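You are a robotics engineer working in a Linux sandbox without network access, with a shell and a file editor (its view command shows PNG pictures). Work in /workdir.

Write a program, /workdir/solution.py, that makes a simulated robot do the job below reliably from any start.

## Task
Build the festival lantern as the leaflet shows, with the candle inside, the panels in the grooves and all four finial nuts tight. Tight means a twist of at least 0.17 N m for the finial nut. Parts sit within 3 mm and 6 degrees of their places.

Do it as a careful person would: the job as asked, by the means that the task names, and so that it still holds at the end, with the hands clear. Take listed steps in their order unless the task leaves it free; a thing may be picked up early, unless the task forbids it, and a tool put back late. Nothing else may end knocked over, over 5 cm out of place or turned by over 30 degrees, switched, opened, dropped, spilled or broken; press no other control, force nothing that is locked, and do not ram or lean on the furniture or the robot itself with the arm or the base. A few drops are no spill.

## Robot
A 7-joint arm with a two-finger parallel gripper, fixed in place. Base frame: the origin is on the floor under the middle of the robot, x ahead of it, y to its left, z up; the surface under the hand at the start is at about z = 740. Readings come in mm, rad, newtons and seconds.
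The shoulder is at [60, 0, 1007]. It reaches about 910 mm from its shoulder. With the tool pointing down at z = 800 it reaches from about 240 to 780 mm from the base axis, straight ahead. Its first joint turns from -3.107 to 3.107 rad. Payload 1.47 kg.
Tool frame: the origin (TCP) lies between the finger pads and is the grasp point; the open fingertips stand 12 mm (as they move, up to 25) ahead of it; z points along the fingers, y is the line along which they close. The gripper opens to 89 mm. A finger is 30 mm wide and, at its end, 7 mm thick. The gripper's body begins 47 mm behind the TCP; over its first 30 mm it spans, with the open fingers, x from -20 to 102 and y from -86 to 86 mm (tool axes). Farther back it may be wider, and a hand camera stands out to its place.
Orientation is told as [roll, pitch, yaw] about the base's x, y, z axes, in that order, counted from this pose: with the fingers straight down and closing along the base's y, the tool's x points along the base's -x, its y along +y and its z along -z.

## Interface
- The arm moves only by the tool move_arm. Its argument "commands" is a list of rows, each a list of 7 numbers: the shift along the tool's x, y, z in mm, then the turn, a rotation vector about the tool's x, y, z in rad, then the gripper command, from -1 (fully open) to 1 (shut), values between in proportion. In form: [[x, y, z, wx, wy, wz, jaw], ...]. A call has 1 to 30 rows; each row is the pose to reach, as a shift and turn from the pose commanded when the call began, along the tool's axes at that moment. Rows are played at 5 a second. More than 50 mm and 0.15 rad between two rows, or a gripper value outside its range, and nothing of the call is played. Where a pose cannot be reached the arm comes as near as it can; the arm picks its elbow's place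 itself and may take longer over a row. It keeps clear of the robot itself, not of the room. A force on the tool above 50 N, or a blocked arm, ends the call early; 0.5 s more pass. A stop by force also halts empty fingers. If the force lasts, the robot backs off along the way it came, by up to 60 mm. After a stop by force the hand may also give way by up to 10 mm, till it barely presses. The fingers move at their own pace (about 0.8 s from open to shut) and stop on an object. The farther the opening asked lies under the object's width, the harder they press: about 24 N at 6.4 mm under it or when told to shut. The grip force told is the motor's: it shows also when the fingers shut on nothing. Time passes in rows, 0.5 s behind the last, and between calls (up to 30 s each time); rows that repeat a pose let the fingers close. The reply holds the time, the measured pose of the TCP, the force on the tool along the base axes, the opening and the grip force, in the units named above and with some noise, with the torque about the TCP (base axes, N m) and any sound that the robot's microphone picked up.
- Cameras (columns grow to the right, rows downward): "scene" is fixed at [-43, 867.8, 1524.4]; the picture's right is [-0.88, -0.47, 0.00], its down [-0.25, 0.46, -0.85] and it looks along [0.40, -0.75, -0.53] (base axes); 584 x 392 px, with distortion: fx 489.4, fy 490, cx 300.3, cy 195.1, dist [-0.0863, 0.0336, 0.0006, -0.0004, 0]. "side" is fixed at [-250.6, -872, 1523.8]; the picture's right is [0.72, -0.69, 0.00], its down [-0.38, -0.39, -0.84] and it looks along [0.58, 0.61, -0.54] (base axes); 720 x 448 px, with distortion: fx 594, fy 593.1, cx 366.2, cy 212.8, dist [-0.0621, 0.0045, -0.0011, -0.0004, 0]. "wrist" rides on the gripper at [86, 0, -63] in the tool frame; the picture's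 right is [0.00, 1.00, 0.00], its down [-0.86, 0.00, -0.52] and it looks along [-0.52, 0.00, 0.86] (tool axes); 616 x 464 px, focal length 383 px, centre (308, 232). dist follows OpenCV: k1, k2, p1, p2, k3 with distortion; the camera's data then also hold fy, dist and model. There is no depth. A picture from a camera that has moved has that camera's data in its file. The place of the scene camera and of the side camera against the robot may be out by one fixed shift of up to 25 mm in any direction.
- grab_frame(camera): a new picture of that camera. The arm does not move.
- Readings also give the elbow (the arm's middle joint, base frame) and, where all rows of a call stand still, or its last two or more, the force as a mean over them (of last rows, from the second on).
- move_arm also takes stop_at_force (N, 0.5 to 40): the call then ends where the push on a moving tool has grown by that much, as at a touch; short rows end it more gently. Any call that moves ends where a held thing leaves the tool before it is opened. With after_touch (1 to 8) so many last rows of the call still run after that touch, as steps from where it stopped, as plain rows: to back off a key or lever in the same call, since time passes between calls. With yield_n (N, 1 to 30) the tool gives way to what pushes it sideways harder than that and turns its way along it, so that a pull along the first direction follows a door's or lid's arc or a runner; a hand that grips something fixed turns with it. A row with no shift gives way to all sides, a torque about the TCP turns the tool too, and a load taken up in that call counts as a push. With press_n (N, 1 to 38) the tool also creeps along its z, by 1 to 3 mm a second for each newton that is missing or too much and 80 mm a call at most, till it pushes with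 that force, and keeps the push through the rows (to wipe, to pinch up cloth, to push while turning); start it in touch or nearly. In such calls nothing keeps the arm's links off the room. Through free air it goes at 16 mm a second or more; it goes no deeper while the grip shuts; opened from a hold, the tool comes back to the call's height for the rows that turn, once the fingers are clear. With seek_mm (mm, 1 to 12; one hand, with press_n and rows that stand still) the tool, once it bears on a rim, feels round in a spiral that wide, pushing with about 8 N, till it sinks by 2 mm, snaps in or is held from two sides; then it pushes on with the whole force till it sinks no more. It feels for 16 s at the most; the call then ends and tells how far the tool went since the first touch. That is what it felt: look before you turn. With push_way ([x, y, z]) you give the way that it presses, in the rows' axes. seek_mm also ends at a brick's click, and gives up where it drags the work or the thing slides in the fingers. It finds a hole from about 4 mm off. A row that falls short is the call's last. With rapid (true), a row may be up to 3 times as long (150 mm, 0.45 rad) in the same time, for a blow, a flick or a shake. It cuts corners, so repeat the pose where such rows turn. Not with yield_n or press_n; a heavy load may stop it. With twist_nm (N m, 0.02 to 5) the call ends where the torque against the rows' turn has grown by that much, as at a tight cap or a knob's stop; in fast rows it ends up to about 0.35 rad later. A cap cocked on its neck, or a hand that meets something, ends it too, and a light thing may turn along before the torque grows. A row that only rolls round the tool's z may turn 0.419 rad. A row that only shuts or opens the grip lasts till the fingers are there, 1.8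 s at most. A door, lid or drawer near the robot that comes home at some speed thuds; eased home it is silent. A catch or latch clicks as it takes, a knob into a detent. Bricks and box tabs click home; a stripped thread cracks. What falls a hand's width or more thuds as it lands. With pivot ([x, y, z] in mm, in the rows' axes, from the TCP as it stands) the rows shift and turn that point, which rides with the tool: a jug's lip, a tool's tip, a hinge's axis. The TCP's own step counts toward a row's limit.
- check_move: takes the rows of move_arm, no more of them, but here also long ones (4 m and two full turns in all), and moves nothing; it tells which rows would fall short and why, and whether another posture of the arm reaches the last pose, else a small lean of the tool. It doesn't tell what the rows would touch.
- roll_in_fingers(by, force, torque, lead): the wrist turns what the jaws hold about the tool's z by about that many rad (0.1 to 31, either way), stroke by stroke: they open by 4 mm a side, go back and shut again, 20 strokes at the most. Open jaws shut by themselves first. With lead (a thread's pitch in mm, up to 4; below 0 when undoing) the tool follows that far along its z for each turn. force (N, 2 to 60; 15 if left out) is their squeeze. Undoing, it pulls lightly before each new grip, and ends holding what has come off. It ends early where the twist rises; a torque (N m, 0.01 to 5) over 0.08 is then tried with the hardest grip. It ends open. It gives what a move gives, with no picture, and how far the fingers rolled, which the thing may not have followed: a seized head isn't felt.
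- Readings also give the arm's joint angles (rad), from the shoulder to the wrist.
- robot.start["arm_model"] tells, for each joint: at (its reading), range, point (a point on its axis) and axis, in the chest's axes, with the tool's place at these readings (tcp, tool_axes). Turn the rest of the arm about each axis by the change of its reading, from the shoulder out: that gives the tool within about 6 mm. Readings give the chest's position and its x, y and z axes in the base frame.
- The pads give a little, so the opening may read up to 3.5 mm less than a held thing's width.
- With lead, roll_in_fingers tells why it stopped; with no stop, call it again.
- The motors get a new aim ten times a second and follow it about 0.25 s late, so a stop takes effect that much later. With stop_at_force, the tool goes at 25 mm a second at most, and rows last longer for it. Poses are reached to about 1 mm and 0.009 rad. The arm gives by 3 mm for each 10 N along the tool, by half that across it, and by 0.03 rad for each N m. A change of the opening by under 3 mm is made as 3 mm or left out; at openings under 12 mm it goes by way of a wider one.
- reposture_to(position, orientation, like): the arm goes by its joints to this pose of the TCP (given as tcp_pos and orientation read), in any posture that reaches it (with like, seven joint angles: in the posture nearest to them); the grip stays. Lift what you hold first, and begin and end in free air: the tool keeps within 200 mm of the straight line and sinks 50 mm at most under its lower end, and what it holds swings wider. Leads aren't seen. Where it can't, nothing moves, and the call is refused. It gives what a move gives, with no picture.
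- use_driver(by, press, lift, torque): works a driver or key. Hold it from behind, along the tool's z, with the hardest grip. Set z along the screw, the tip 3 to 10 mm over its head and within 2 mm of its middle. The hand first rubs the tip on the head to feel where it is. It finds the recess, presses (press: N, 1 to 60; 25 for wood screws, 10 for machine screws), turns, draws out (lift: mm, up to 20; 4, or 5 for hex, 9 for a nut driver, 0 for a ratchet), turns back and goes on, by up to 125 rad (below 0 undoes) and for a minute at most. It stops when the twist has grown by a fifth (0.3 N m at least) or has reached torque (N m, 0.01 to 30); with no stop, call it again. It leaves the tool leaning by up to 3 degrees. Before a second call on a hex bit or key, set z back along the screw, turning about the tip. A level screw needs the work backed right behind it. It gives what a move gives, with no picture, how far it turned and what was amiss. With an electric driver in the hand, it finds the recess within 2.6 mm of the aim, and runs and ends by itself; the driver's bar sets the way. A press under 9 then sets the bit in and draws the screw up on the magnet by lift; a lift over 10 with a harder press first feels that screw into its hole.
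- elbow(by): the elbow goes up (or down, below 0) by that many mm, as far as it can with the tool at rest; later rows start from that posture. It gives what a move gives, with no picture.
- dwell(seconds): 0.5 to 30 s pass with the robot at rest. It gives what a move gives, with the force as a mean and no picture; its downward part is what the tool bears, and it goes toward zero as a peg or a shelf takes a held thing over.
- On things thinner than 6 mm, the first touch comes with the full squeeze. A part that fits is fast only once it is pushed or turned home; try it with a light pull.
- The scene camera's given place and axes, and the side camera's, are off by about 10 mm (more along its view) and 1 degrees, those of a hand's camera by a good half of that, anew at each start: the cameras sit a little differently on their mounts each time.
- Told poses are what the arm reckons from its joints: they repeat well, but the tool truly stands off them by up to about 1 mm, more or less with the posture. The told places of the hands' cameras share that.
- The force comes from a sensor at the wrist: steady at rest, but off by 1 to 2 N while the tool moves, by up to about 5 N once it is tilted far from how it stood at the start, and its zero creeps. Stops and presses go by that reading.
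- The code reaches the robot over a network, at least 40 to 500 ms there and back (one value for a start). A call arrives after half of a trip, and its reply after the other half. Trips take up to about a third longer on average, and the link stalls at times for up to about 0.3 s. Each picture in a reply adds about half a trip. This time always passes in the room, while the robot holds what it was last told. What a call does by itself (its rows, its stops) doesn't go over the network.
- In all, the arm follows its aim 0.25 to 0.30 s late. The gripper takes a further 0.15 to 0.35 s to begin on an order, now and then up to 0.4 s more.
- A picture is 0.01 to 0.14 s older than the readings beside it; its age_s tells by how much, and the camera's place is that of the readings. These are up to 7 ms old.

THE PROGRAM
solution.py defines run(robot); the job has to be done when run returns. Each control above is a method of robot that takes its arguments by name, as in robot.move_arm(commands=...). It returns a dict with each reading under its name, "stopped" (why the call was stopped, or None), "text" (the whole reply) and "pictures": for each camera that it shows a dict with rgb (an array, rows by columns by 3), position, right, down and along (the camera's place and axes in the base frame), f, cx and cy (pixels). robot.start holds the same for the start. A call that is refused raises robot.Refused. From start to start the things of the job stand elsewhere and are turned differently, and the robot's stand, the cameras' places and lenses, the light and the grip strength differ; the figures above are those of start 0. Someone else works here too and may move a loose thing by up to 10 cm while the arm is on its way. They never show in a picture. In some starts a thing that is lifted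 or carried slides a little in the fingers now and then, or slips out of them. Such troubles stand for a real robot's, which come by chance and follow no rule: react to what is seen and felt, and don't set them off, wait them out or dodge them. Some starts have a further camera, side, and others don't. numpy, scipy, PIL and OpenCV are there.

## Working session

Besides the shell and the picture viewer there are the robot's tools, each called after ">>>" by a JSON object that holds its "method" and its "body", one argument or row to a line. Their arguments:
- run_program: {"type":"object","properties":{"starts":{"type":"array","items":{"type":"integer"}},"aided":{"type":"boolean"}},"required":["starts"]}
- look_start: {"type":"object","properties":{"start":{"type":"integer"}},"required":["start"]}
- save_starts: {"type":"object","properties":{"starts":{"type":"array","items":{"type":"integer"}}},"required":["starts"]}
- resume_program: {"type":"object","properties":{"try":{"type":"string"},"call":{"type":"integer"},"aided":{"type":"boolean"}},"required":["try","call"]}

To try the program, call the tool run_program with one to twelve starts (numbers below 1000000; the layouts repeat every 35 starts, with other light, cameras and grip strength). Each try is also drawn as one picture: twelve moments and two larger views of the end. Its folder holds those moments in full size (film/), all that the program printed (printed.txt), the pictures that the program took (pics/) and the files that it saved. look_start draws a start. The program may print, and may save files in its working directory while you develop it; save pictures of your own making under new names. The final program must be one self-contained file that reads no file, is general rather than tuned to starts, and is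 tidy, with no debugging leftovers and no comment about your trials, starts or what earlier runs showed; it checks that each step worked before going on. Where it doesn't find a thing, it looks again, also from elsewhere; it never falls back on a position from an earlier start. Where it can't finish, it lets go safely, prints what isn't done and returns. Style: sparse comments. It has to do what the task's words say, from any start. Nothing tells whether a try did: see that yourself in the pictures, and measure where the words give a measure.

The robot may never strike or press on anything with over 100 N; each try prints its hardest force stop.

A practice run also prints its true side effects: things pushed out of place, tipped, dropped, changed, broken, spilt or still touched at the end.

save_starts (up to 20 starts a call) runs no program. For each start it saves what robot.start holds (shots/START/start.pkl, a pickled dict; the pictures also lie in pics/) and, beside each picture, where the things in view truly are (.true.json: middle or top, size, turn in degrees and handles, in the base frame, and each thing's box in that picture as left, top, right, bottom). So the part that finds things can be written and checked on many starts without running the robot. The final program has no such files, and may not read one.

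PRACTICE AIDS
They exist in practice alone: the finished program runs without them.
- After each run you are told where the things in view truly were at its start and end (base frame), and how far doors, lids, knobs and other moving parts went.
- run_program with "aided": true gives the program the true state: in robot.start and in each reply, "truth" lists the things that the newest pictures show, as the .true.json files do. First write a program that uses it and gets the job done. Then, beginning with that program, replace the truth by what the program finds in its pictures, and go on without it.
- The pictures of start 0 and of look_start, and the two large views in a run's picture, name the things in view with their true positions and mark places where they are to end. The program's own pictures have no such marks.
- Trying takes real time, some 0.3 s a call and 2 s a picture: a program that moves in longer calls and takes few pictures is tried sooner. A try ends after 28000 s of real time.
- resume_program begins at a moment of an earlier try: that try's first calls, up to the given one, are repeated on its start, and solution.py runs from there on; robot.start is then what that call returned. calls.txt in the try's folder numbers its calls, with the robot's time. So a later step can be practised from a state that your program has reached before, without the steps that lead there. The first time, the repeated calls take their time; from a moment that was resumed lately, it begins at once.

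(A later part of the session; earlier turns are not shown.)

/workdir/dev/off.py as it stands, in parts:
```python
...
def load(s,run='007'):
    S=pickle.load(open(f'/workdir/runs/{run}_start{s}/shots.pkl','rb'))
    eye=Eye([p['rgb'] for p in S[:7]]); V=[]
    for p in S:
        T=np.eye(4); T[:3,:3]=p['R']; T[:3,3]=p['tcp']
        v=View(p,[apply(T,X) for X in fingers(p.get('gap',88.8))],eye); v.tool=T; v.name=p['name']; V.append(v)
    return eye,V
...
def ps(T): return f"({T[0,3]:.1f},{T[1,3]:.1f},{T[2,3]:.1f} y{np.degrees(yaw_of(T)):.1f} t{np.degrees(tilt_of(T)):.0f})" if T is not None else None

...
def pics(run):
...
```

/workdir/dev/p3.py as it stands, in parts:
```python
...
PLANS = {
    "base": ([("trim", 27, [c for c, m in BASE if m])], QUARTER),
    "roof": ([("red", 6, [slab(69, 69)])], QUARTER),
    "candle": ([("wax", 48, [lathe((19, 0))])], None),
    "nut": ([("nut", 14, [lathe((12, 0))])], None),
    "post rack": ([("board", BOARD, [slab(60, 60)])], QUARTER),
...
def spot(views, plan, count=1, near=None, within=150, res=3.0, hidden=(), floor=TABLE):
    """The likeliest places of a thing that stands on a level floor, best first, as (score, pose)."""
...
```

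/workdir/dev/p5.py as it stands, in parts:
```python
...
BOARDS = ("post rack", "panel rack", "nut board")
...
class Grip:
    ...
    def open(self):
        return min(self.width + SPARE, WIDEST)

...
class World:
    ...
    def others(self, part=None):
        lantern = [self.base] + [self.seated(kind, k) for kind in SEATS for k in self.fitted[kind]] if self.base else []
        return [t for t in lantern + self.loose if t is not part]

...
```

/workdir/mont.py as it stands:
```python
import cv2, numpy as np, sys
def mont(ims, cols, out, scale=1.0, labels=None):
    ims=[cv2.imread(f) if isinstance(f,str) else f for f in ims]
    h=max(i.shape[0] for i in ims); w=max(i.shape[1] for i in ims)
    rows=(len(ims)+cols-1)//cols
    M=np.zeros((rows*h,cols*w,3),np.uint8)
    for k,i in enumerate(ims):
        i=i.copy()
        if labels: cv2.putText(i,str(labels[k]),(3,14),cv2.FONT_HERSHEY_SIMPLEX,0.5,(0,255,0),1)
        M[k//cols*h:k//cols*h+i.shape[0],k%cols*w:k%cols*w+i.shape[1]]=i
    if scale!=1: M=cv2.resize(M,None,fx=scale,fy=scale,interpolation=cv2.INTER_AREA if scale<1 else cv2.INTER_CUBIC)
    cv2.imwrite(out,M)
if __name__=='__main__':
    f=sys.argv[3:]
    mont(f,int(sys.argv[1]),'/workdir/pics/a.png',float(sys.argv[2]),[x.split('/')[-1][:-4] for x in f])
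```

```bash
cd /workdir && sed -n 330,620p dev/p5.py
```

```text
    def fit_lantern(self, views, T, method=best_fit):
        hidden = [X for t in self.loose if t.kind in SEATS and apart(t.T, T) < 250 for X in t.bodies]
        return method(views, self.lantern_shape(), T, ON_TABLE, hidden)

    def lantern_shift(self, T):
        return max(apart(T @ C, self.base.T @ C) for C in CORNERS)

    def find_lantern(self, views):
        """Follows the lantern if it has been moved."""
        T, share, _ = self.fit_lantern(views, self.base.T, fit)
        if share < 0.6:
            fits = [self.fit_lantern(views, guess) for guess in [self.base.T] + self.lantern_guesses(views)]
            T, share, _ = max(fits, key=lambda f: f[1] * f[2])
        if share < 0.4:
            raise Setback("the lantern isn't to be seen")
        if self.lantern_shift(T) > 2:
            self.base.T = T

    def lantern_guesses(self, views):
        """Poses near the last known one at which the lantern's edges all lie on its colours."""
        squares = [(65, 3), (62, 21)] + [(67, 125)] * len(self.fitted["roof"])
        edges = [border((w, 0, 0), (0, w, 0), 6) + z * UP for w, z in squares]
        edges += [apply(SEATS["post"][k], PROBES["post"]["brown"][::2]) for k in self.fitted["post"]]
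        moves, found = np.mgrid[-150:151:5, -150:151:5, 0:1].reshape(3, -1).T, []
        for turn in np.linspace(-0.75, 0.75, 13):
            T = nudged(self.base.T, turn=(0, 0, turn))
            X = apply(T, np.vstack(edges)) + moves[:, None]
            scores = sum(np.nansum(v.levels("lantern", X) - 0.6, 1) for v in views)
            found += [(scores[k], nudged(T, moves[k])) for k in np.argsort(-scores)[:150]]
        guesses = []
        for _, T in sorted(found, key=lambda f: -f[0]):
            if len(guesses) < 3 and all(apart(T, other) > 25 for other in guesses):
                guesses.append(T)
        return guesses

    # ways for the hand

    def climb(self, T, height, free=lambda T: True):
        """Poses from T up to a height, shifted aside where the reach or the room demands; None if that fails."""
        path = [T]
        while T[2, 3] < height - 0.01:
            T = lifted(T, min(25, height - T[2, 3]))
            a = azimuth(T[:3, 3])
            inward = np.sign(450 - radius(T[:3, 3])) * np.array([np.cos(a), np.sin(a), 0])
            shifts = [d * inward for d in range(0, 41, 5)] + list(lathe((8, 0), (16, 0), n=8))
            T = next((U for U in (nudged(T, d) for d in shifts) if self.chain.joints(U) is not None and free(U)), None)
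            if T is None:
                return None
            path.append(T)
        return path

    def route(self, A, q, B, gaps, grip):
        """The ways up from A, across by the joints, and down to B, as low as they are clear.

        A held part goes all the way in the first of them, unless the arm has to regain its posture.
        """
        if apart(A, B) < 4 and np.linalg.norm(rotvec(inv(A) @ B)) < 0.06:
            return ([B], [], []) if B[2, 3] > A[2, 3] else ([], [], [B])
        cloud = self.cloud()

        def clearance(T, gap):
            hand = room(cloud, T, hand_boxes(gap))
            return min(hand, room(cloud, grip.part(T).T, bounds(grip.kind))) if grip else hand

        def bottom(T):
            return min(lowest(T, gaps[1]), grip.part(T).cloud[:, 2].min() if grip else np.inf) - TABLE

        def clear(T):
            return bottom(T) > (35 if grip else 115) and clearance(T, max(gaps)) > (28 if grip else 22)

        def fall(path):
            return sum(np.linalg.norm(T[:3, 3] - S[:3, 3]) * bottom(T) for S, T in zip(path, path[1:]))

        def rise(T, gap, level):
            least = min(15, clearance(T, gap) - 3)
            return self.climb(T, T[2, 3] + level - bottom(T), lambda U: clearance(U, gap) > least)

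        usual = self.chain.joints(A)
        twisted = bool(grip and (usual is None or np.abs(usual - q).max() > 1.1))
        low = grip and not twisted
        for level in (265, 310) if twisted else (125, 175, 220, 265, 310):
            up, down = rise(A, gaps[0], level), rise(B, gaps[1], level)
            if up is None or down is None or self.chain.joints(down[-1]) is None:
                continue
            start = self.chain.joints(up[-1])
            start = q if start is None or (len(up) == 1 and not low) else start
            swings = [self.swing(start, down[-1], bow) for bow in ((0, -70, 70, -140, 140) if low else (0,))]
            swings = [swing for swing in swings if swing and all(map(clear, swing))]
            if swings and low:
                return min((self.sagged(up + swing + down[-2::-1], clear) for swing in swings), key=fall), [], []
            if swings:
                return up[1:], swings[0], down[-2::-1]
        raise Setback("there is no clear way for the hand")

    def swing(self, q, B, bow):
        """The tool's poses as the joints turn evenly from q to B, bowed sideways; None if off the table or too far."""
        turn, chord = self.chain.joints(B) - q, B[:3, 3] - self.chain.forward(q)[0][:3, 3]
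        side = np.cross(UP, chord) / (np.hypot(*chord[:2]) + 1)
        steps = 2 + int(max((np.linalg.norm(chord) + 2 * abs(bow)) / 28, np.abs(turn).max() / 0.15))
        path = [nudged(self.chain.forward(q + t * turn)[0], bow * np.sin(np.pi * t) * side)
                for t in np.arange(1, steps) / steps]
        if not bow or all(self.outside(T[:3, 3]) < 10 and self.chain.joints(T) is not None for T in path[::2]):
            return path + [B]

    def sagged(self, path, clear):
        """A path let down wherever that is clear, so that what slips out has not far to fall."""
        heights = []
        for T in path:
            drop = next(d for d in itertools.count(0, 15) if not clear(lifted(T, -d - 15)))
            heights.append(T[2, 3] - (drop if drop and self.chain.joints(lifted(T, -drop)) is not None else 0))
        low = [lifted(T, min(0, max(heights[k:k + 3]) - T[2, 3])) for k, T in enumerate(path[1:-1])]
        return [T for before, T in zip(path[:1] + low, low) if mismatch(before, T) > 8] + path[-1:]

    def viewpoint(self, cloud, target, heading, distance):
        """A tool pose that points at a target from about that far, or None."""
        for back, lean in itertools.product((0, 50, 100), (0, 0.2, 0.4, 0.6, 0.8)):
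            T = leaned(downward(target, heading), lean) @ pose((0, 0, -distance - back))
            if self.chain.joints(lifted(T, 20)) is not None and self.chain.joints(T) is not None:
                if room(cloud, T, hand_boxes(WIDEST)) > 30:
                    return T

    def all_round(self, target, distance, turn=0.0):
        """Up to four tool poses from which the camera sees a point from all sides."""
        cloud, headings = self.cloud(), azimuth(target) + turn + np.array([-2.4, -0.8, 0.8, 2.4])
        return [T for T in (self.viewpoint(cloud, target, heading, distance) for heading in headings) if T is not None]

    def two_sides(self, target, headings, distance):
        """Two tool poses from which the camera has a free sight of a point, from different sides."""
        cloud, found = self.cloud(), []
        beyond = cloud[(np.linalg.norm(cloud - target, axis=1) > 45) & (cloud[:, 2] > target[2] + 10)] - target
        for heading in headings:
            T = self.viewpoint(cloud, target, heading, distance)
            if T is not None:
                sight = apply(T, CAMERA_AT) - target
                blocked = (np.linalg.norm(np.cross(beyond, sight), axis=1) < 18 * np.linalg.norm(sight)).any()
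                drawback = 2 * blocked + np.linalg.norm(sight) / 100 + 0.2 * abs(wrap(heading - azimuth(target)))
                found.append((drawback, heading, T))
        if len(found) < 2:
            raise Setback("the camera can't get a view")
        pair = min(itertools.combinations(found, 2),
                   key=lambda f: f[0][0] + f[1][0] + abs(abs(wrap(f[0][1] - f[1][1])) - QUARTER))
        return [T for _, _, T in pair]

    def strain(self, cloud, T, gap, rise):
        """How awkward it is for the hand to stand at T and to rise from there."""
        clear = np.inf
        for height in (0, 60, 30, 15):
            clear = min(clear, room(cloud, backed(T, height), hand_boxes(gap)))
            if clear < 1.5:
                return np.inf
        q = self.chain.joints(T)
        if q is None or self.chain.joints(lifted(T, rise)) is None:
            return np.inf
        return max(0, 15 / clear - 1) + 0.3 * (q[6] / np.pi) ** 2

    def best_place(self, cloud, grip, take, places, entry, slack=0):
        """The cost and the plan of the easiest of some places for a part that is held so."""
        least, best = np.inf, None
        # Fingers on a panel's edges have to stay above the rods.
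        over_rods = entry > 50 and grip.width == EDGEWISE
        floor, leeway, parts = (TABLE + ROD_TOP + 4, 60, slice(2)) if over_rods else (TABLE + 1.5, 9, slice(None))
        for place in places:
            leave = place @ grip.tool
            early = max(0, floor - lowest(leave, grip.open, grip.width, parts=parts))
            if early < leeway + slack and leave[2, 2] < -0.45:
                cost = 3 * early / leeway + self.strain(cloud, lifted(leave, early), grip.open - 4, entry + 30 - early)
                if entry and grip.kind == "panel":
                    # The far side first, then the near one: a fallen panel goes in best at the flanks.
                    bearing = np.cos(np.arctan2(*(place - self.base.T)[1::-1, 3]) - azimuth(self.base.middle))
                    cost += 2 - 1.5 * abs(bearing) - 0.5 * bearing
                if cost < least:
                    least, best = cost, Plan(grip, take, leave, early)
        return least, best

    def plan(self, part, places, entry, steepest=60):
        """The easiest grip that serves both where the part is and at one of the places, or None."""
        cloud, best, least = self.cloud(part), None, np.inf
        fallen = not part.upright
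        ends = [part, part.flipped()] if part.kind in ("post", "panel") and fallen else [part]
        for pitch in np.radians(sorted(range(-steepest, steepest + 1, 10), key=abs)):
            takes = [(drawback + self.strain(cloud, T, grip.open, 30), T, grip)
                     for end in ends for drawback, T, grip in grips(end, pitch, fallen) if drawback < least]
            for cost, take, grip in sorted(takes, key=lambda t: t[0])[:6]:
                if cost < least:
                    more, plan = self.best_place(cloud, grip, take, places, entry)
                    if cost + more < least:
                        best, least = plan, cost + more
        return best

    def seat_places(self, kind):
        repeats = HANDLING[kind].repeats
        return [self.seated(kind, k, THREAD * (kind == "nut")).T @ flat(0, 0, 0, 2 * np.pi * j / repeats)
                for k in self.vacant(kind) for j in range(repeats)]

    def into_seat(self, part):
        if part.upright or part.kind in ("panel", "roof"):
            steepest = 30 if part.kind == "nut" else 60
            return self.plan(part, self.seat_places(part.kind), HANDLING[part.kind].entry, steepest)

    def table_places(self, part, rest):
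        """Roomy places on the table, not far off its way, for a part at a tilt."""
        cloud, kind = self.cloud(part), part.kind

        def drawback(p):
            detour = apart(pose(p), part.T) + apart(pose(p), self.base.T)
            return 0.15 * detour + 0.2 * max(0, self.outside(p)) - min(np.linalg.norm(cloud - p, axis=1).min(), 110)

        chosen = []
        for p in sorted(self.spots, key=drawback):
            if len(chosen) < (10 if rest else 5) and all(np.linalg.norm(p - other) > 70 for other in chosen):
                chosen.append(p)
        tipped = Thing(kind, part.T if rest is None else pose(w=(rest, 0, 0)))
        if rest is None and kind == "panel" and abs(part.T[2, 1]) < 0.5:
            # Let go at a slant, a panel falls flat.
            axis = np.cross(part.T[:3, 1], UP)
            tipped.T = nudged(part.T, turn=axis * (np.copysign(0.55, part.T[2, 1]) - part.T[2, 1]))
        tipped = nudged(tipped.T, (*-tipped.middle[:2], -tipped.cloud[:, 2].min()))
        places = [flat(*p, azimuth(p) + turn) @ tipped for p in chosen for turn in np.arange(12) * np.pi / 6]
        places = [T for T in places if room(cloud, T, bounds(kind)) > 15]
        return self.promising(part, places) if rest and places else places

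    def promising(self, part, places):
        """Those of some places at which a lying part offers a grip that sets it upright."""
        cloud, kind = self.cloud(part), part.kind
        if kind == "panel":
            goals = self.seat_places(kind), HANDLING[kind].entry
        else:
            goals = self.table_places(part, 0)[::2], 0
        useful = [grip for pitch in np.radians(range(-60, 61, 10))
                  for _, T, grip in grips(Thing(kind, places[0]), pitch, False)
                  if abs(T[2, 1]) < 0.1 and self.best_place(cloud, grip, None, *goals)[1]]

        def serves(T, grip):
            return all(self.strain(cloud, nudged(T, turn=turn * UP) @ grip.tool, grip.open, 70) < 1.5
                       for turn in (-0.1, 0.1))

        return [T for T in places if any(serves(T, grip) for grip in useful)]

    def onto_table(self, part):
        """A way to set a part down in easy reach, as nearly upright as one grip allows."""
        plans = (self.plan(part, self.table_places(part, rest), 0) for rest in HANDLING[part.kind].rests)
        return next(filter(None, plans), None)

    def way_out(self, part, choice):
        """Where the shut fingertips can bear on a part, and a shift that drags it into the open."""
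        cloud, own, middle = self.cloud(part), part.cloud, part.middle
        top = own[np.linalg.norm(own[:, :2] - middle[:2], axis=1) < 10, 2].max()
        behind = pose((0, 0, -fingertip(0)))
        touches = [nudged(downward([*middle[:2], top], azimuth(middle) + k * np.pi / 4), turn=lean) @ behind
                   for lean in [(0, 0, 0), *lathe((0.3, 0), (0.6, 0), n=8)] for k in range(-3, 4)]
        touches = [T for T in touches if self.strain(cloud, T, 0, 45) < 5]
        shares = np.linspace(0, 1, 6)

        def drawback(shift):
            rooms = np.array([room(cloud, nudged(part.T, t * shift + 4 * UP), bounds(part.kind)) for t in shares[1:]])
            awkward = max(0, abs(radius(middle + shift) - 480) - 150) + max(0, self.outside(middle + shift))
            return 30 * (rooms < 1.5).sum() - rooms[-1] + 0.3 * awkward + 0.05 * np.linalg.norm(shift)

        for shift in sorted(lathe((50, 0), (88, 0), n=12), key=drawback)[choice:]:
            for T in touches:
                if all(self.strain(cloud, nudged(T, t * shift), 0, 30) < 5 for t in shares[1:]):
                    return T, shift
        raise Setback(f"the hand can't get at the {part.kind}")

    def within_reach(self):
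        """The nearest pose of the base, by a clear way, at which an upright hand reaches all the rods."""
        cloud = self.cloud(self.base)
        moves = itertools.product(range(-180, 181, 12), range(-180, 181, 12), (0, -0.25, 0.25, -0.5, 0.5))
        for x, y, turn in sorted(moves, key=lambda m: np.hypot(m[0], m[1]) + 60 * abs(m[2])):
            goal = nudged(self.base.T, (x, y, 0), (0, 0, turn))
            if farthest_rod(goal) < EASY_REACH - 12 and room(cloud, goal, bounds("base")) > 20:
                least = min(12, room(cloud, self.base.T, bounds("base")) - 3)
                if all(room(cloud, T, bounds("base")) > least for T in stepped(self.base.T, goal, 15)):
                    return goal
        raise Setback("there is no room to bring the base nearer")


def farthest_rod(base):
    return max(radius((base @ C)[:3, 3]) for C in CORNERS)
```

```bash
cd /workdir && for r in 1044 1066 1077; do echo == $r; cat runs/054_start$r/printed.txt; ls runs/054_start$r; ls runs/054_start$r/pics | wc -l; done; cat dev/off.py; cat /tmp/pm.py
```

```text
== 1044
Setback: the post has left the fingers
Setback: the panel has moved
Setback: the nut has left the fingers
Setback: no nut is to be seen
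Setback: no nut is to be seen
Setback: no nut is to be seen
Setback: no nut is to be seen
Setback: no nut is to be seen
Setback: no nut is to be seen
Setback: no nut is to be seen
Setback: no nut is to be seen
Not done: 1 x nut to be fitted, 1 x nut to be tightened
calls.txt
film
film.png
pics
printed.txt
solution.py
382
== 1066
Setback: no panel is to be seen
calls.txt
film
film.png
pics
printed.txt
solution.py
170
== 1077
Setback: the nut has moved
Setback: the nut isn't down in its seat
calls.txt
film
film.png
pics
printed.txt
solution.py
212
import sys, pickle, json, os
sys.path.insert(0,'/workdir'); sys.path.insert(0,'/workdir/dev')
from mont import mont
for _p in ('p1','p2','p3','p4','p5','p6'):
    if os.path.exists(f'/workdir/dev/{_p}.py'): exec(compile(open(f'/workdir/dev/{_p}.py').read(),f'/workdir/dev/{_p}.py','exec'))
np.set_printoptions(precision=2,suppress=True,linewidth=170)
DS=(1,2,3,4,6,8,13,19,23,25,33,34)
def load(s,run='007'):
    S=pickle.load(open(f'/workdir/runs/{run}_start{s}/shots.pkl','rb'))
    eye=Eye([p['rgb'] for p in S[:7]]); V=[]
    for p in S:
        T=np.eye(4); T[:3,:3]=p['R']; T[:3,3]=p['tcp']
        v=View(p,[apply(T,X) for X in fingers(p.get('gap',88.8))],eye); v.tool=T; v.name=p['name']; V.append(v)
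    return eye,V
def truth(s,name):
    out=[]
    for x in json.load(open(f'/workdir/shots/{s%35}/pics/000_scene.true.json'))['things']:
        if x['name']==name: out.append(flat(x['centre'][0],x['centre'][1],x['foot_top_z'][0],np.radians(x['yaw'])))
    return out
def overlay(v,shape,T,hidden=(),scale=3,reach=2.5,pad=15,im=None):
    X,N,F,W=edge_points(v,shape,T,hidden,reach)
    uv=v.project(apply(T,X)); allp=v.project(apply(T,np.vstack([c for c,m in shape if m])))
    x0,y0=np.maximum(allp.min(0)-pad,0).astype(int); x1,y1=np.minimum(allp.max(0)+pad,[v.w,v.h]).astype(int)
    im=cv2.resize((v.rgb if im is None else im)[y0:y1,x0:x1,::-1],None,fx=scale,fy=scale,interpolation=cv2.INTER_CUBIC)
    e=misfit(v,T,(X,N,F,W))
    for u,w,r in zip(uv,W,e):
        cv2.circle(im,tuple(((u-[x0,y0]+.5)*scale*16-8).astype(int)),12,(0,255,0) if w>0.3 and abs(r)<1.2 else (255,0,255),-1,cv2.LINE_AA,4)
    return im
CAL=pickle.load(open('/workdir/dev/cal.pkl','rb')); ALL=pickle.load(open('/workdir/dev/all.pkl','rb'))
def tru(s,name):
    out=[]
    for x in ALL[s%35]:
        T=flat(x['centre'][0],x['centre'][1],x['foot_top_z'][0],np.radians(x['yaw']))
        if x['name']==name and all(apart(T,o)>6 for o in out): out.append(T)
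    return out
import glob
def shots(run):
    D=pickle.load(open(glob.glob(f'/workdir/runs/{run}/shots.pkl')[0],'rb'))
    eye=Eye.__new__(Eye); eye.fix,eye.grey=D['fix'],D['grey']; V=[]
    for p in D['shots']:
        p['rgb']=cv2.imdecode(p['png'],1); v=View(p,p.get('hand') or [apply(p['tool'],X) for X in fingers(p['gap'])],eye); v.tool,v.gap=p['tool'],p['gap']; v.name,v.state,v.truth,v.t=p['name'],p['state'],p['truth'],p['t']; V.append(v)
    return V
def world_at(v,s=0):
    W=World(Chain(pickle.load(open(f'/workdir/shots/{s%35}/start.pkl','rb')))); S=v.state
    W.base=Thing('base',S['base']); W.fitted={k:list(x) for k,x in S['fitted'].items()}; W.loose=[Thing(*t) for t in S['loose']]
    W.ground=S['ground'] if S.get('ground') is not None else ConvexHull(W.cloud()[:,:2]).equations
    W.spots=S.get('spots')
    return W
def ps(T): return f"({T[0,3]:.1f},{T[1,3]:.1f},{T[2,3]:.1f} y{np.degrees(yaw_of(T)):.1f} t{np.degrees(tilt_of(T)):.0f})" if T is not None else None

DEBUG=int(os.environ.get('D',0))

def pics(run):
    "views of a clean run: {call: View}, world after the first survey (needs save_starts of it)"
    s=int(run.split('start')[1]); s0=pickle.load(open(f'/workdir/shots/{s}/start.pkl','rb'))
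    P={}
    for f in glob.glob(f'/workdir/runs/{run}/pics/*_wrist.png'):
        p=json.load(open(f[:-3]+'json')); p['rgb']=cv2.imread(f)[:,:,::-1].copy(); P[int(os.path.basename(f).split('_')[0])]=p
    ks=sorted(P)[1:]; eye=Eye([P[k]['rgb'] for k in ks[:7]])
    T0=np.eye(4); T0[:3,:3]=Rotation.from_euler('xyz',s0['orientation']).as_matrix()@HOME_AXES; T0[:3,3]=s0['tcp_pos']
    C=inv(T0)@View(s0['pictures']['wrist'],[],eye).told; V={}
    for k in ks:
        v=V[k]=View(P[k],[],eye); v.tool=v.told@inv(C); v.hand=[apply(v.tool,X) for X in fingers(88.8)]
    W=World(Chain(s0)); views=[V[k] for k in ks[:7]]
    T=max((spot([v],PLANS['base'])[0] for v in views),key=lambda f:f[0])[1]; W.base=Thing('base',T)
    W.base.T,share=calibrate(eye,[V[k] for k in ks[:11]],T); W.take_stock(views); W.find_ground(views)
    return V,W
import sys,cv2,numpy as np
run=sys.argv[1]; cols=int(sys.argv[2]); ims=[]
for k in sys.argv[3:]:
    im=cv2.imread(f'/workdir/runs/{run}/pics/{int(k):03d}_wrist.png'); cv2.putText(im,k,(5,25),0,.9,(0,255,0),2); ims.append(im)
while len(ims)%cols: ims.append(ims[0]*0)
M=np.vstack([np.hstack(ims[i:i+cols]) for i in range(0,len(ims),cols)])
s=min(1,1850/M.shape[1]); cv2.imwrite('/tmp/pm.png',cv2.resize(M,None,fx=s,fy=s,interpolation=cv2.INTER_AREA))
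```

>>> {"method": "save_starts", "body": {
  "starts": [1044,1066,1077]
}}

```text
shots/1044: start.pkl, pics/000_scene.true.json, pics/000_wrist.true.json, pics/000_side.true.json
shots/1066: start.pkl, pics/000_scene.true.json, pics/000_wrist.true.json, pics/000_side.true.json
shots/1077: start.pkl, pics/000_scene.true.json, pics/000_wrist.true.json, pics/000_side.true.json
```

```bash
cd /workdir && ls runs/054_start1066/pics | grep png | tr '\n' ' '; sed -n 1,140p dev/p3.py
```

```text
000_scene.png 000_side.png 000_wrist.png 005_wrist.png 008_wrist.png 012_wrist.png 016_wrist.png 019_wrist.png 023_wrist.png 026_wrist.png 030_wrist.png 033_wrist.png 037_wrist.png 040_wrist.png 044_wrist.png 048_wrist.png 053_wrist.png 062_wrist.png 073_wrist.png 077_wrist.png 081_wrist.png 090_wrist.png 101_wrist.png 105_wrist.png 109_wrist.png 119_wrist.png 133_wrist.png 137_wrist.png 141_wrist.png 149_wrist.png 160_wrist.png 163_wrist.png 167_wrist.png 175_wrist.png 185_wrist.png 189_wrist.png 193_wrist.png 203_wrist.png 213_wrist.png 217_wrist.png 221_wrist.png 231_wrist.png 241_wrist.png 244_wrist.png 248_wrist.png 257_wrist.png 267_wrist.png 270_wrist.png 273_wrist.png 276_wrist.png 280_wrist.png 283_wrist.png 286_wrist.png 289_wrist.png 292_wrist.png 295_wrist.png 298_wrist.png 302_wrist.png 305_wrist.png 309_wrist.png 318_wrist.png 327_wrist.png 330_wrist.png 334_wrist.png 337_wrist.png 341_wrist.png 348_wrist.png 359_wrist.png 362_wrist.png 365_wrist.png 374_wrist.png 411_wrist.png 414_wrist.png 418_wrist.png 426_wrist.png 456_wrist.png 459_wrist.png 462_wrist.png 470_wrist.png 473_wrist.png 476_wrist.png 519_wrist.png 522_wrist.png 525_wrist.png 534_wrist.png 

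# ---------------------------------------------------------------- the parts
# A shape is a list of convex bodies with their material; a body without one only hides others.
# Each part's origin is the middle of its underside.

ROD_AT, ROD_TOP = 48.0, 141.0
POST_HALF, POST_HEIGHT = 9.75, 100.0
PANEL_HALF, PANEL_HEIGHT = 41.5, 94.0
BOARD = 12.0
LEAFLET_SLOPE = 0.577
CORNERS = [flat(0, 0, 0, k * QUARTER) @ flat(ROD_AT, ROD_AT, 0) for k in range(4)]


def ring_piece(k):
    a = (k + np.array([0, 0.5, 1])) * np.pi / 8
    return np.array([[r * np.cos(b), r * np.sin(b), z] for b in a for r, z in ((20.1, 26), (20.1, 28.8), (23.9, 28.5))])


RODS = [(apply(C, lathe((2.7, 20), (2.9, ROD_TOP), n=8)), None) for C in CORNERS]
SOCKETS = [(apply(C @ flat(0, 0, 0, k * QUARTER), box(-13.7, 13.7, 10.65, 13.7, 25.8, 26.2)), "trim")
           for C in CORNERS for k in range(4)]
BASE = SOCKETS + [(ring_piece(k), "trim") for k in range(16)] + RODS
PLINTH = np.vstack([box(-w, w, -w, w, z, z) for w, z in ((66.7, 0), (68.7, 7.8), (64.4, 22))])[::2]
CANDLE = [(lathe((19, 0), (19, 46), (17.5, 48)), "cream"), (lathe((4, 48), (4, 68), n=8), None)]
ROOF_PLATE = [(box(-69, 69, -69, 69, 0, 5.5), "red"), (lathe((12, 20), (12, 55), n=12), None)]
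ROOF = ROOF_PLATE + [(apply(C, lathe((3.2, 5.5))), "hole") for C in CORNERS]
POST_TOP = [(lathe((3, POST_HEIGHT)), "hole")]
POST = [(box(-POST_HALF, POST_HALF, -POST_HALF, POST_HALF, 0, POST_HEIGHT), "dark")]
PANEL = [(box(0.5 - PANEL_HALF, PANEL_HALF - 0.5, -1.5, 1.5, 0, PANEL_HEIGHT - 1.5), "scarlet")]
PANEL_CLOSE_UP = [(box(-PANEL_HALF, PANEL_HALF, -1.5, 1.5, 0, PANEL_HEIGHT - 0.5), "scarlet")]
POST_SEATS = [flat(x, y, BOARD) for x in (-35, 35) for y in (-35, 35)]
PANEL_SEATS = [flat(0, y, BOARD) for y in (-75, -25, 25, 75)]


def slab(hx, hy, T=np.eye(4)):
    return apply(T, box(-hx, hx, -hy, hy, 0, 0))


def leaflet_level(z):
    """The leaflet's white side margins at a height, and the strips beyond them."""
    y = z * LEAFLET_SLOPE
    return ("paper", z, [slab(5, 12, flat(x, y, 0)) for x in (-204, 204)],
            [slab(8, 12, flat(x, y, 0)) for x in (-222, 222)])


# What each thing looks like from above, and the turn after which it repeats. A layer is a material,
# its height, its outlines and, unless that is all around them, the outlines that are free of it.
PLANS = {
    "base": ([("trim", 27, [c for c, m in BASE if m])], QUARTER),
    "roof": ([("red", 6, [slab(69, 69)])], QUARTER),
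    "candle": ([("wax", 48, [lathe((19, 0))])], None),
    "nut": ([("nut", 14, [lathe((12, 0))])], None),
    "post rack": ([("board", BOARD, [slab(60, 60)])], QUARTER),
    "panel rack": ([("board", BOARD, [slab(50, 95)])], np.pi),
    "nut board": ([("board", BOARD, [slab(25, 100)])], np.pi),
    "leaflet": ([("paper", 8, [slab(210, 5, flat(0, 9, 0))], [slab(210, 8, flat(0, -10, 0))]),
                 ("print", 50, [slab(205, 18, flat(0, 50 * LEAFLET_SLOPE, 0))],
                  [slab(20, 25, flat(x, 30, 0)) for x in (-235, 235)]),
                 leaflet_level(25)], 2 * np.pi),
}


def plan_view(views, material, z, xs, ys, hidden=()):
    """The views' mean of a material on the level z; nan where none of them sees."""
    grid = np.stack([*np.meshgrid(xs, ys), np.full((len(ys), len(xs)), z)], -1)
    total, count = np.zeros(grid.shape[:2], np.float32), np.zeros(grid.shape[:2], np.float32)
    for v in views:
        level = v.levels(material, grid, hidden)
        total += np.nan_to_num(level)
        count += np.isfinite(level)
    return np.where(count > 0, total / np.maximum(count, 1), np.float32(np.nan))


def stencil(layer, yaw, n, res, margin):
    def draw(outlines):
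        mask = np.zeros((2 * n + 1, 2 * n + 1), np.uint8)
        for corners in outlines:
            uv = (apply(flat(0, 0, 0, yaw), corners)[:, :2] / res + n) * 16
            cv2.fillConvexPoly(mask, cv2.convexHull(uv.round().astype(np.int32)), 1, shift=4)
        return mask

    inside = draw(layer[2])
    disc = cv2.getStructuringElement(cv2.MORPH_ELLIPSE, (2 * margin + 1,) * 2)
    around = draw(layer[3]) if len(layer) > 3 else cv2.dilate(inside, disc) - inside
    return (inside / inside.sum() - around / around.sum()).astype(np.float32)


def spot(views, plan, count=1, near=None, within=150, res=3.0, hidden=(), floor=TABLE):
    """The likeliest places of a thing that stands on a level floor, best first, as (score, pose)."""
    layers, period = plan
    if near is None:
        xs, ys = np.arange(-250, 1050, res), np.arange(-900, 1000, res)
    else:
        xs, ys = (np.arange(c - within, c + within, res) for c in near[:2, 3])
    size = max(np.linalg.norm(c[:, :2], axis=1).max() for layer in layers for outlines in layer[2:] for c in outlines)
    margin = max(2, round(8 / res))
    n = int(size / res) + margin + 2
    maps = [np.nan_to_num(plan_view(views, m, floor + z, xs, ys, hidden), nan=0.2) for m, z, *_ in layers]
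    yaws = [0.0] if period is None else np.arange(0, period, np.clip(2 * res / size, 0.04, 0.15))
    best, turn = np.full(maps[0].shape, -1.0), np.zeros(maps[0].shape)
    for yaw in yaws:
        score = sum(cv2.filter2D(m, -1, stencil(layer, yaw, n, res, margin), borderType=cv2.BORDER_REPLICATE)
                    for m, layer in zip(maps, layers)) / len(layers)
        turn[score > best] = yaw
        best = np.maximum(best, score)
    X, Y = np.meshgrid(xs, ys)
    found = []
    for _ in range(count):
        k = np.unravel_index(np.argmax(best), best.shape)
        found.append((best[k], flat(X[k], Y[k], floor, turn[k])))
        best[np.hypot(X - X[k], Y - Y[k]) < min(1.5 * size, 60)] = -1
    return found


def calibrate(eye, views, base):
    """Corrects the camera's place on the hand so that all views agree on the lantern's base."""
    scale = np.array([6, 6, 6, 0.012, 0.012, 0.012, 30, 30, 0.3])
    x = np.r_[eye.fix[:3, 3] / 6, rotvec(eye.fix) / 0.012, np.zeros(4)]

    def unpack(x):
        d = x[:9] * scale
        return pose(d[:3], d[3:6]), nudged(base, (d[6], d[7], 0), (0, 0, d[8]))

    def solve(x, edges, scale):
        def errors(x):
            fix, T = unpack(x)
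            return np.concatenate([misfit(v, T, e, v.told @ fix) for v, e in zip(views, edges)]) - x[-1]
        weight = np.concatenate([e[3] for e in edges])
        x = robust_solve(errors, x, weight, np.ones(10), scale)
        return x, np.mean((np.abs(errors(x)) < 1.2) & (weight > 0.3))

    own = []
    for v in views:
        guess = spot([v], PLANS["base"], near=base, within=110, res=2.0)[0][1]
        T, share, _ = fit([v], BASE, guess, (10, 10, 10, 0.015, 0.015, 0.1), reaches=(5, 4, 2.5))
        own.append(T @ flat(0, 0, 0, -round((yaw_of(T) - yaw_of(base)) / QUARTER) * QUARTER)
                   if share > 0.6 and apart(T, base) < 35 else None)
    views, own = [v for v, T in zip(views, own) if T is not None], [T for T in own if T is not None]
    if len(views) < 3:
```

```bash
cd /workdir && python3 /tmp/pm.py 054_start1066 4 5 8 12 16 19 23 26 && cat > /tmp/a.py <<'E'
import sys; sys.path.insert(0,'/workdir/dev')
from off import *
V,W=pics('054_start1066')
ks=sorted(V); views=[V[k] for k in ks[:7]]
for t in W.loose: print(t.kind, ps(t.T))
for x in json.load(open('/workdir/shots/1066/pics/000_scene.true.json'))['things']: print(x['name'],x['centre'],x['yaw'])
for kind in BOARDS:
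    hidden=[X for t in W.others() if t.kind in('base','leaflet','roof') for X in t.bodies]
    print(kind,[(round(s,2),ps(T)) for s,T in spot(views,PLANS[kind],3,hidden=hidden)])
E
python3 /tmp/a.py
```

```text
leaflet (514.0,568.0,740.0 y-39.1 t0)
roof (209.0,642.0,740.0 y21.1 t0)
post rack (95.0,501.0,740.0 y40.5 t0)
nut board (593.0,156.0,740.0 y133.4 t0)
panel rack (509.0,267.0,740.0 y137.7 t0)
post (91.1,451.7,752.0 y40.5 t0)
post (45.7,504.9,752.0 y40.5 t0)
post (144.3,497.1,752.0 y40.5 t0)
post (98.9,550.3,752.0 y40.5 t0)
panel (525.8,285.5,752.0 y137.7 t0)
panel (492.2,248.5,752.0 y137.7 t0)
panel (458.5,211.5,752.0 y137.7 t0)
candle (335.0,234.0,740.0 y0.0 t0)
nut (623.0,330.0,740.0 y0.0 t0)
nut (725.0,213.0,740.0 y0.0 t0)
nut (452.0,114.0,740.0 y0.0 t0)
nut (506.0,435.0,740.0 y0.0 t0)
lantern base [273.0, 389.0, 810.0] 61.0
electric candle [335.0, 234.0, 774.0] 12.0
lantern roof [210.0, 641.0, 767.0] -68.0
grooved post [99.0, 551.0, 802.0] -51.0
grooved post [143.0, 497.0, 802.0] 39.0
grooved post [45.0, 506.0, 802.0] 129.0
grooved post [89.0, 452.0, 802.0] -141.0
lantern panel [456.0, 209.0, 799.0] -43.0
lantern panel [490.0, 246.0, 799.0] -43.0
lantern panel [524.0, 283.0, 799.0] -43.0
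lantern panel [558.0, 319.0, 799.0] -43.0
finial nut [625.0, 331.0, 752.0] -58.0
finial nut [453.0, 116.0, 752.0] -159.0
finial nut [509.0, 437.0, 752.0] 2.0
finial nut [729.0, 214.0, 752.0] -73.0
panel holder [508.0, 265.0, 753.0] -43.0
post rack [(np.float64(0.76), '(95.0,501.0,740.0 y40.5 t0)'), (np.float64(0.4), '(533.0,294.0,740.0 y44.6 t0)'), (np.float64(0.34), '(485.0,234.0,740.0 y48.6 t0)')]
panel rack [(np.float64(0.46), '(593.0,156.0,740.0 y121.7 t0)'), (np.float64(0.42), '(92.0,504.0,740.0 y80.1 t0)'), (np.float64(0.4), '(509.0,267.0,740.0 y137.7 t0)')]
nut board [(np.float64(0.8), '(593.0,156.0,740.0 y133.4 t0)'), (np.float64(0.48), '(548.0,111.0,740.0 y133.4 t0)'), (np.float64(0.47), '(638.0,198.0,740.0 y133.4 t0)')]
```

View /tmp/pm.png

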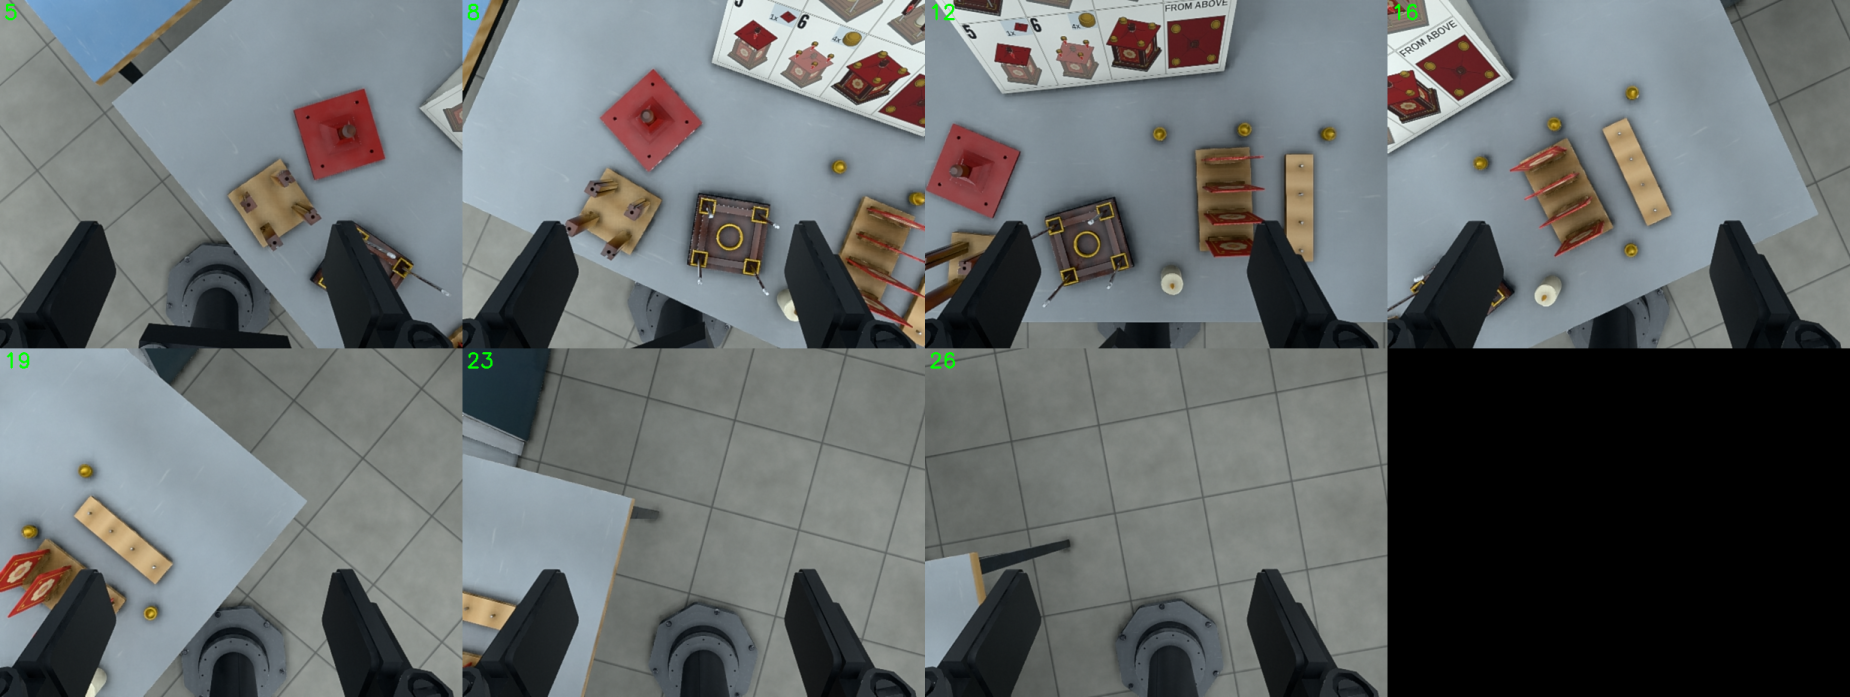

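```bash
cd /workdir && ls runs/054_start1077/pics | grep png | sed 's/_wrist.png//' | tr '\n' ' '; echo; wc -l runs/054_start1077/calls.txt; head -3 runs/054_start1077/calls.txt; awk 'NR>300' runs/054_start1077/calls.txt | cut -c1-110 | grep -n -i "roll\|stop" | head -80
```

```text
000_scene.png 000_side.png 000 005 009 012 016 019 023 027 031 035 038 042 046 049 055 073 077 081 090 101 104 109 117 128 132 136 144 162 165 169 178 188 191 196 203 214 217 221 231 241 244 249 259 269 272 276 285 294 298 302 310 320 323 326 329 334 341 358 361 366 375 415 418 422 427 430 433 436 439 442 446 449 452 455 458 461 464 468 477 547 550 553 556 559 562 565 568 571 574 578 581 584 588 596 632 635 639 647 695 698 701 709 712 715 
690 runs/054_start1077/calls.txt
1 1.9 s move_arm
2 5.5 s reposture_to
3 6.4 s move_arm
34:334 739.4 s roll_in_fingers
37:337 808.0 s roll_in_fingers
40:340 829.7 s roll_in_fingers
43:343 842.0 s roll_in_fingers
46:346 854.5 s roll_in_fingers
49:349 875.4 s roll_in_fingers
52:352 891.9 s roll_in_fingers
246:546 1285.0 s roll_in_fingers
249:549 1353.3 s roll_in_fingers
252:552 1375.9 s roll_in_fingers
255:555 1404.2 s roll_in_fingers
258:558 1417.6 s roll_in_fingers
261:561 1434.4 s roll_in_fingers
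309:609 1579.0 s roll_in_fingers
312:612 1649.3 s roll_in_fingers
315:615 1690.8 s roll_in_fingers
318:618 1726.6 s roll_in_fingers
321:621 1743.2 s roll_in_fingers
368:668 1891.5 s roll_in_fingers
371:671 1959.5 s roll_in_fingers
374:674 1989.8 s roll_in_fingers
377:677 2010.8 s roll_in_fingers
380:680 2030.3 s roll_in_fingers
```

```bash
cd /workdir && python3 /tmp/pm.py 054_start1077 4 418 422 427 461 464 468 477 547 568 571 574 578 581 584 588 596; sed -n 380,545p runs/054_start1077/calls.txt | awk '{printf "%s:%s:%s ", $1,$2,substr($4,1,3)}'; cat runs/054_start1077/pics/477_wrist.json; ls runs/054_start1077/film
```

```text
380:935.2:rep 381:936.2:mov 382:936.4:gra 383:938.8:rep 384:940.6:mov 385:940.8:gra 386:942.5:rep 387:943.5:mov 388:943.7:gra 389:946.0:rep 390:947.8:mov 391:948.1:gra 392:950.4:rep 393:952.2:mov 394:952.4:gra 395:955.8:rep 396:956.8:mov 397:957.0:gra 398:959.8:rep 399:960.8:mov 400:961.0:gra 401:963.9:rep 402:964.8:mov 403:965.0:gra 404:968.0:rep 405:968.9:mov 406:969.1:gra 407:979.8:rep 408:980.7:mov 409:980.9:gra 410:983.8:rep 411:984.7:mov 412:984.9:gra 413:988.5:mov 414:989.9:rep 415:993.2:mov 416:993.4:gra 417:997.9:mov 418:999.2:dwe 419:1000.9:mov 420:1002.7:mov 421:1004.3:mov 422:1009.2:mov 423:1010.2:mov 424:1010.4:gra 425:1011.8:mov 426:1016.0:mov 427:1017.4:mov 428:1018.3:mov 429:1021.1:mov 430:1022.5:mov 431:1023.4:mov 432:1025.2:mov 433:1026.4:mov 434:1027.4:mov 435:1030.2:mov 436:1031.4:mov 437:1032.3:mov 438:1035.1:mov 439:1036.3:mov 440:1037.2:mov 441:1040.1:mov 442:1041.3:mov 443:1042.3:mov 444:1045.2:mov 445:1046.4:mov 446:1047.3:mov 447:1050.2:mov 448:1051.4:mov 449:1052.3:mov 450:1054.8:mov 451:1056.0:mov 452:1056.9:mov 453:1059.8:mov 454:1061.0:mov 455:1062.0:mov 456:1064.9:mov 457:1066.1:mov 458:1067.1:mov 459:1070.0:mov 460:1071.2:mov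 461:1072.2:mov 462:1075.0:mov 463:1076.3:mov 464:1077.2:mov 465:1080.2:mov 466:1081.4:mov 467:1082.4:mov 468:1085.3:mov 469:1086.5:mov 470:1087.5:mov 471:1090.3:mov 472:1091.5:mov 473:1092.4:mov 474:1095.3:mov 475:1096.5:mov 476:1097.5:mov 477:1100.3:mov 478:1101.5:mov 479:1102.5:mov 480:1105.6:mov 481:1107.4:mov 482:1109.0:mov 483:1110.7:mov 484:1112.5:rep 485:1115.2:mov 486:1119.4:mov 487:1121.4:mov 488:1122.6:mov 489:1125.0:mov 490:1127.8:rep 491:1129.5:mov 492:1129.7:gra 493:1132.1:rep 494:1133.8:mov 495:1134.0:gra 496:1136.5:rep 497:1138.2:mov 498:1138.4:gra 499:1140.0:rep 500:1140.9:mov 501:1141.2:gra 502:1142.8:rep 503:1143.8:mov 504:1144.1:gra 505:1145.8:rep 506:1146.7:mov 507:1146.9:gra 508:1149.3:rep 509:1151.1:mov 510:1151.3:gra 511:1155.1:rep 512:1156.8:mov 513:1157.1:gra 514:1159.9:rep 515:1160.9:mov 516:1161.1:gra 517:1164.0:rep 518:1164.9:mov 519:1165.1:gra 520:1171.4:rep 521:1172.4:mov 522:1172.6:gra 523:1181.3:rep 524:1182.3:mov 525:1182.5:gra 526:1185.3:rep 527:1186.3:mov 528:1186.5:gra 529:1190.6:mov 530:1192.0:rep 531:1195.4:mov 532:1195.6:gra 533:1200.1:mov 534:1201.3:dwe 535:1203.1:mov 536:1204.2:mov 537:1205.8:mov 538:1210.5:mov 539:1211.4:mov 540:1211.7:gra 541:1213.0:mov 542:1217.5:mov 543:1219.1:mov 544:1220.3:mov 545:1222.1:mov {"position": [520.5, 362.7, 975.1], "right": [-0.0877, -0.9961, 0.0043], "down": [-0.7504, 0.0688, 0.6574], "along": [-0.6552, 0.0545, -0.7535], "f": 383.4, "cx": 308.0, "cy": 232.0, "age_s": 0.031}00_0s.png
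01_53s.png
02_97s.png
03_159s.png
04_253s.png
05_392s.png
06_549s.png
07_854s.png
08_1055s.png
09_1353s.png
10_1649s.png
11_2049s.png
```

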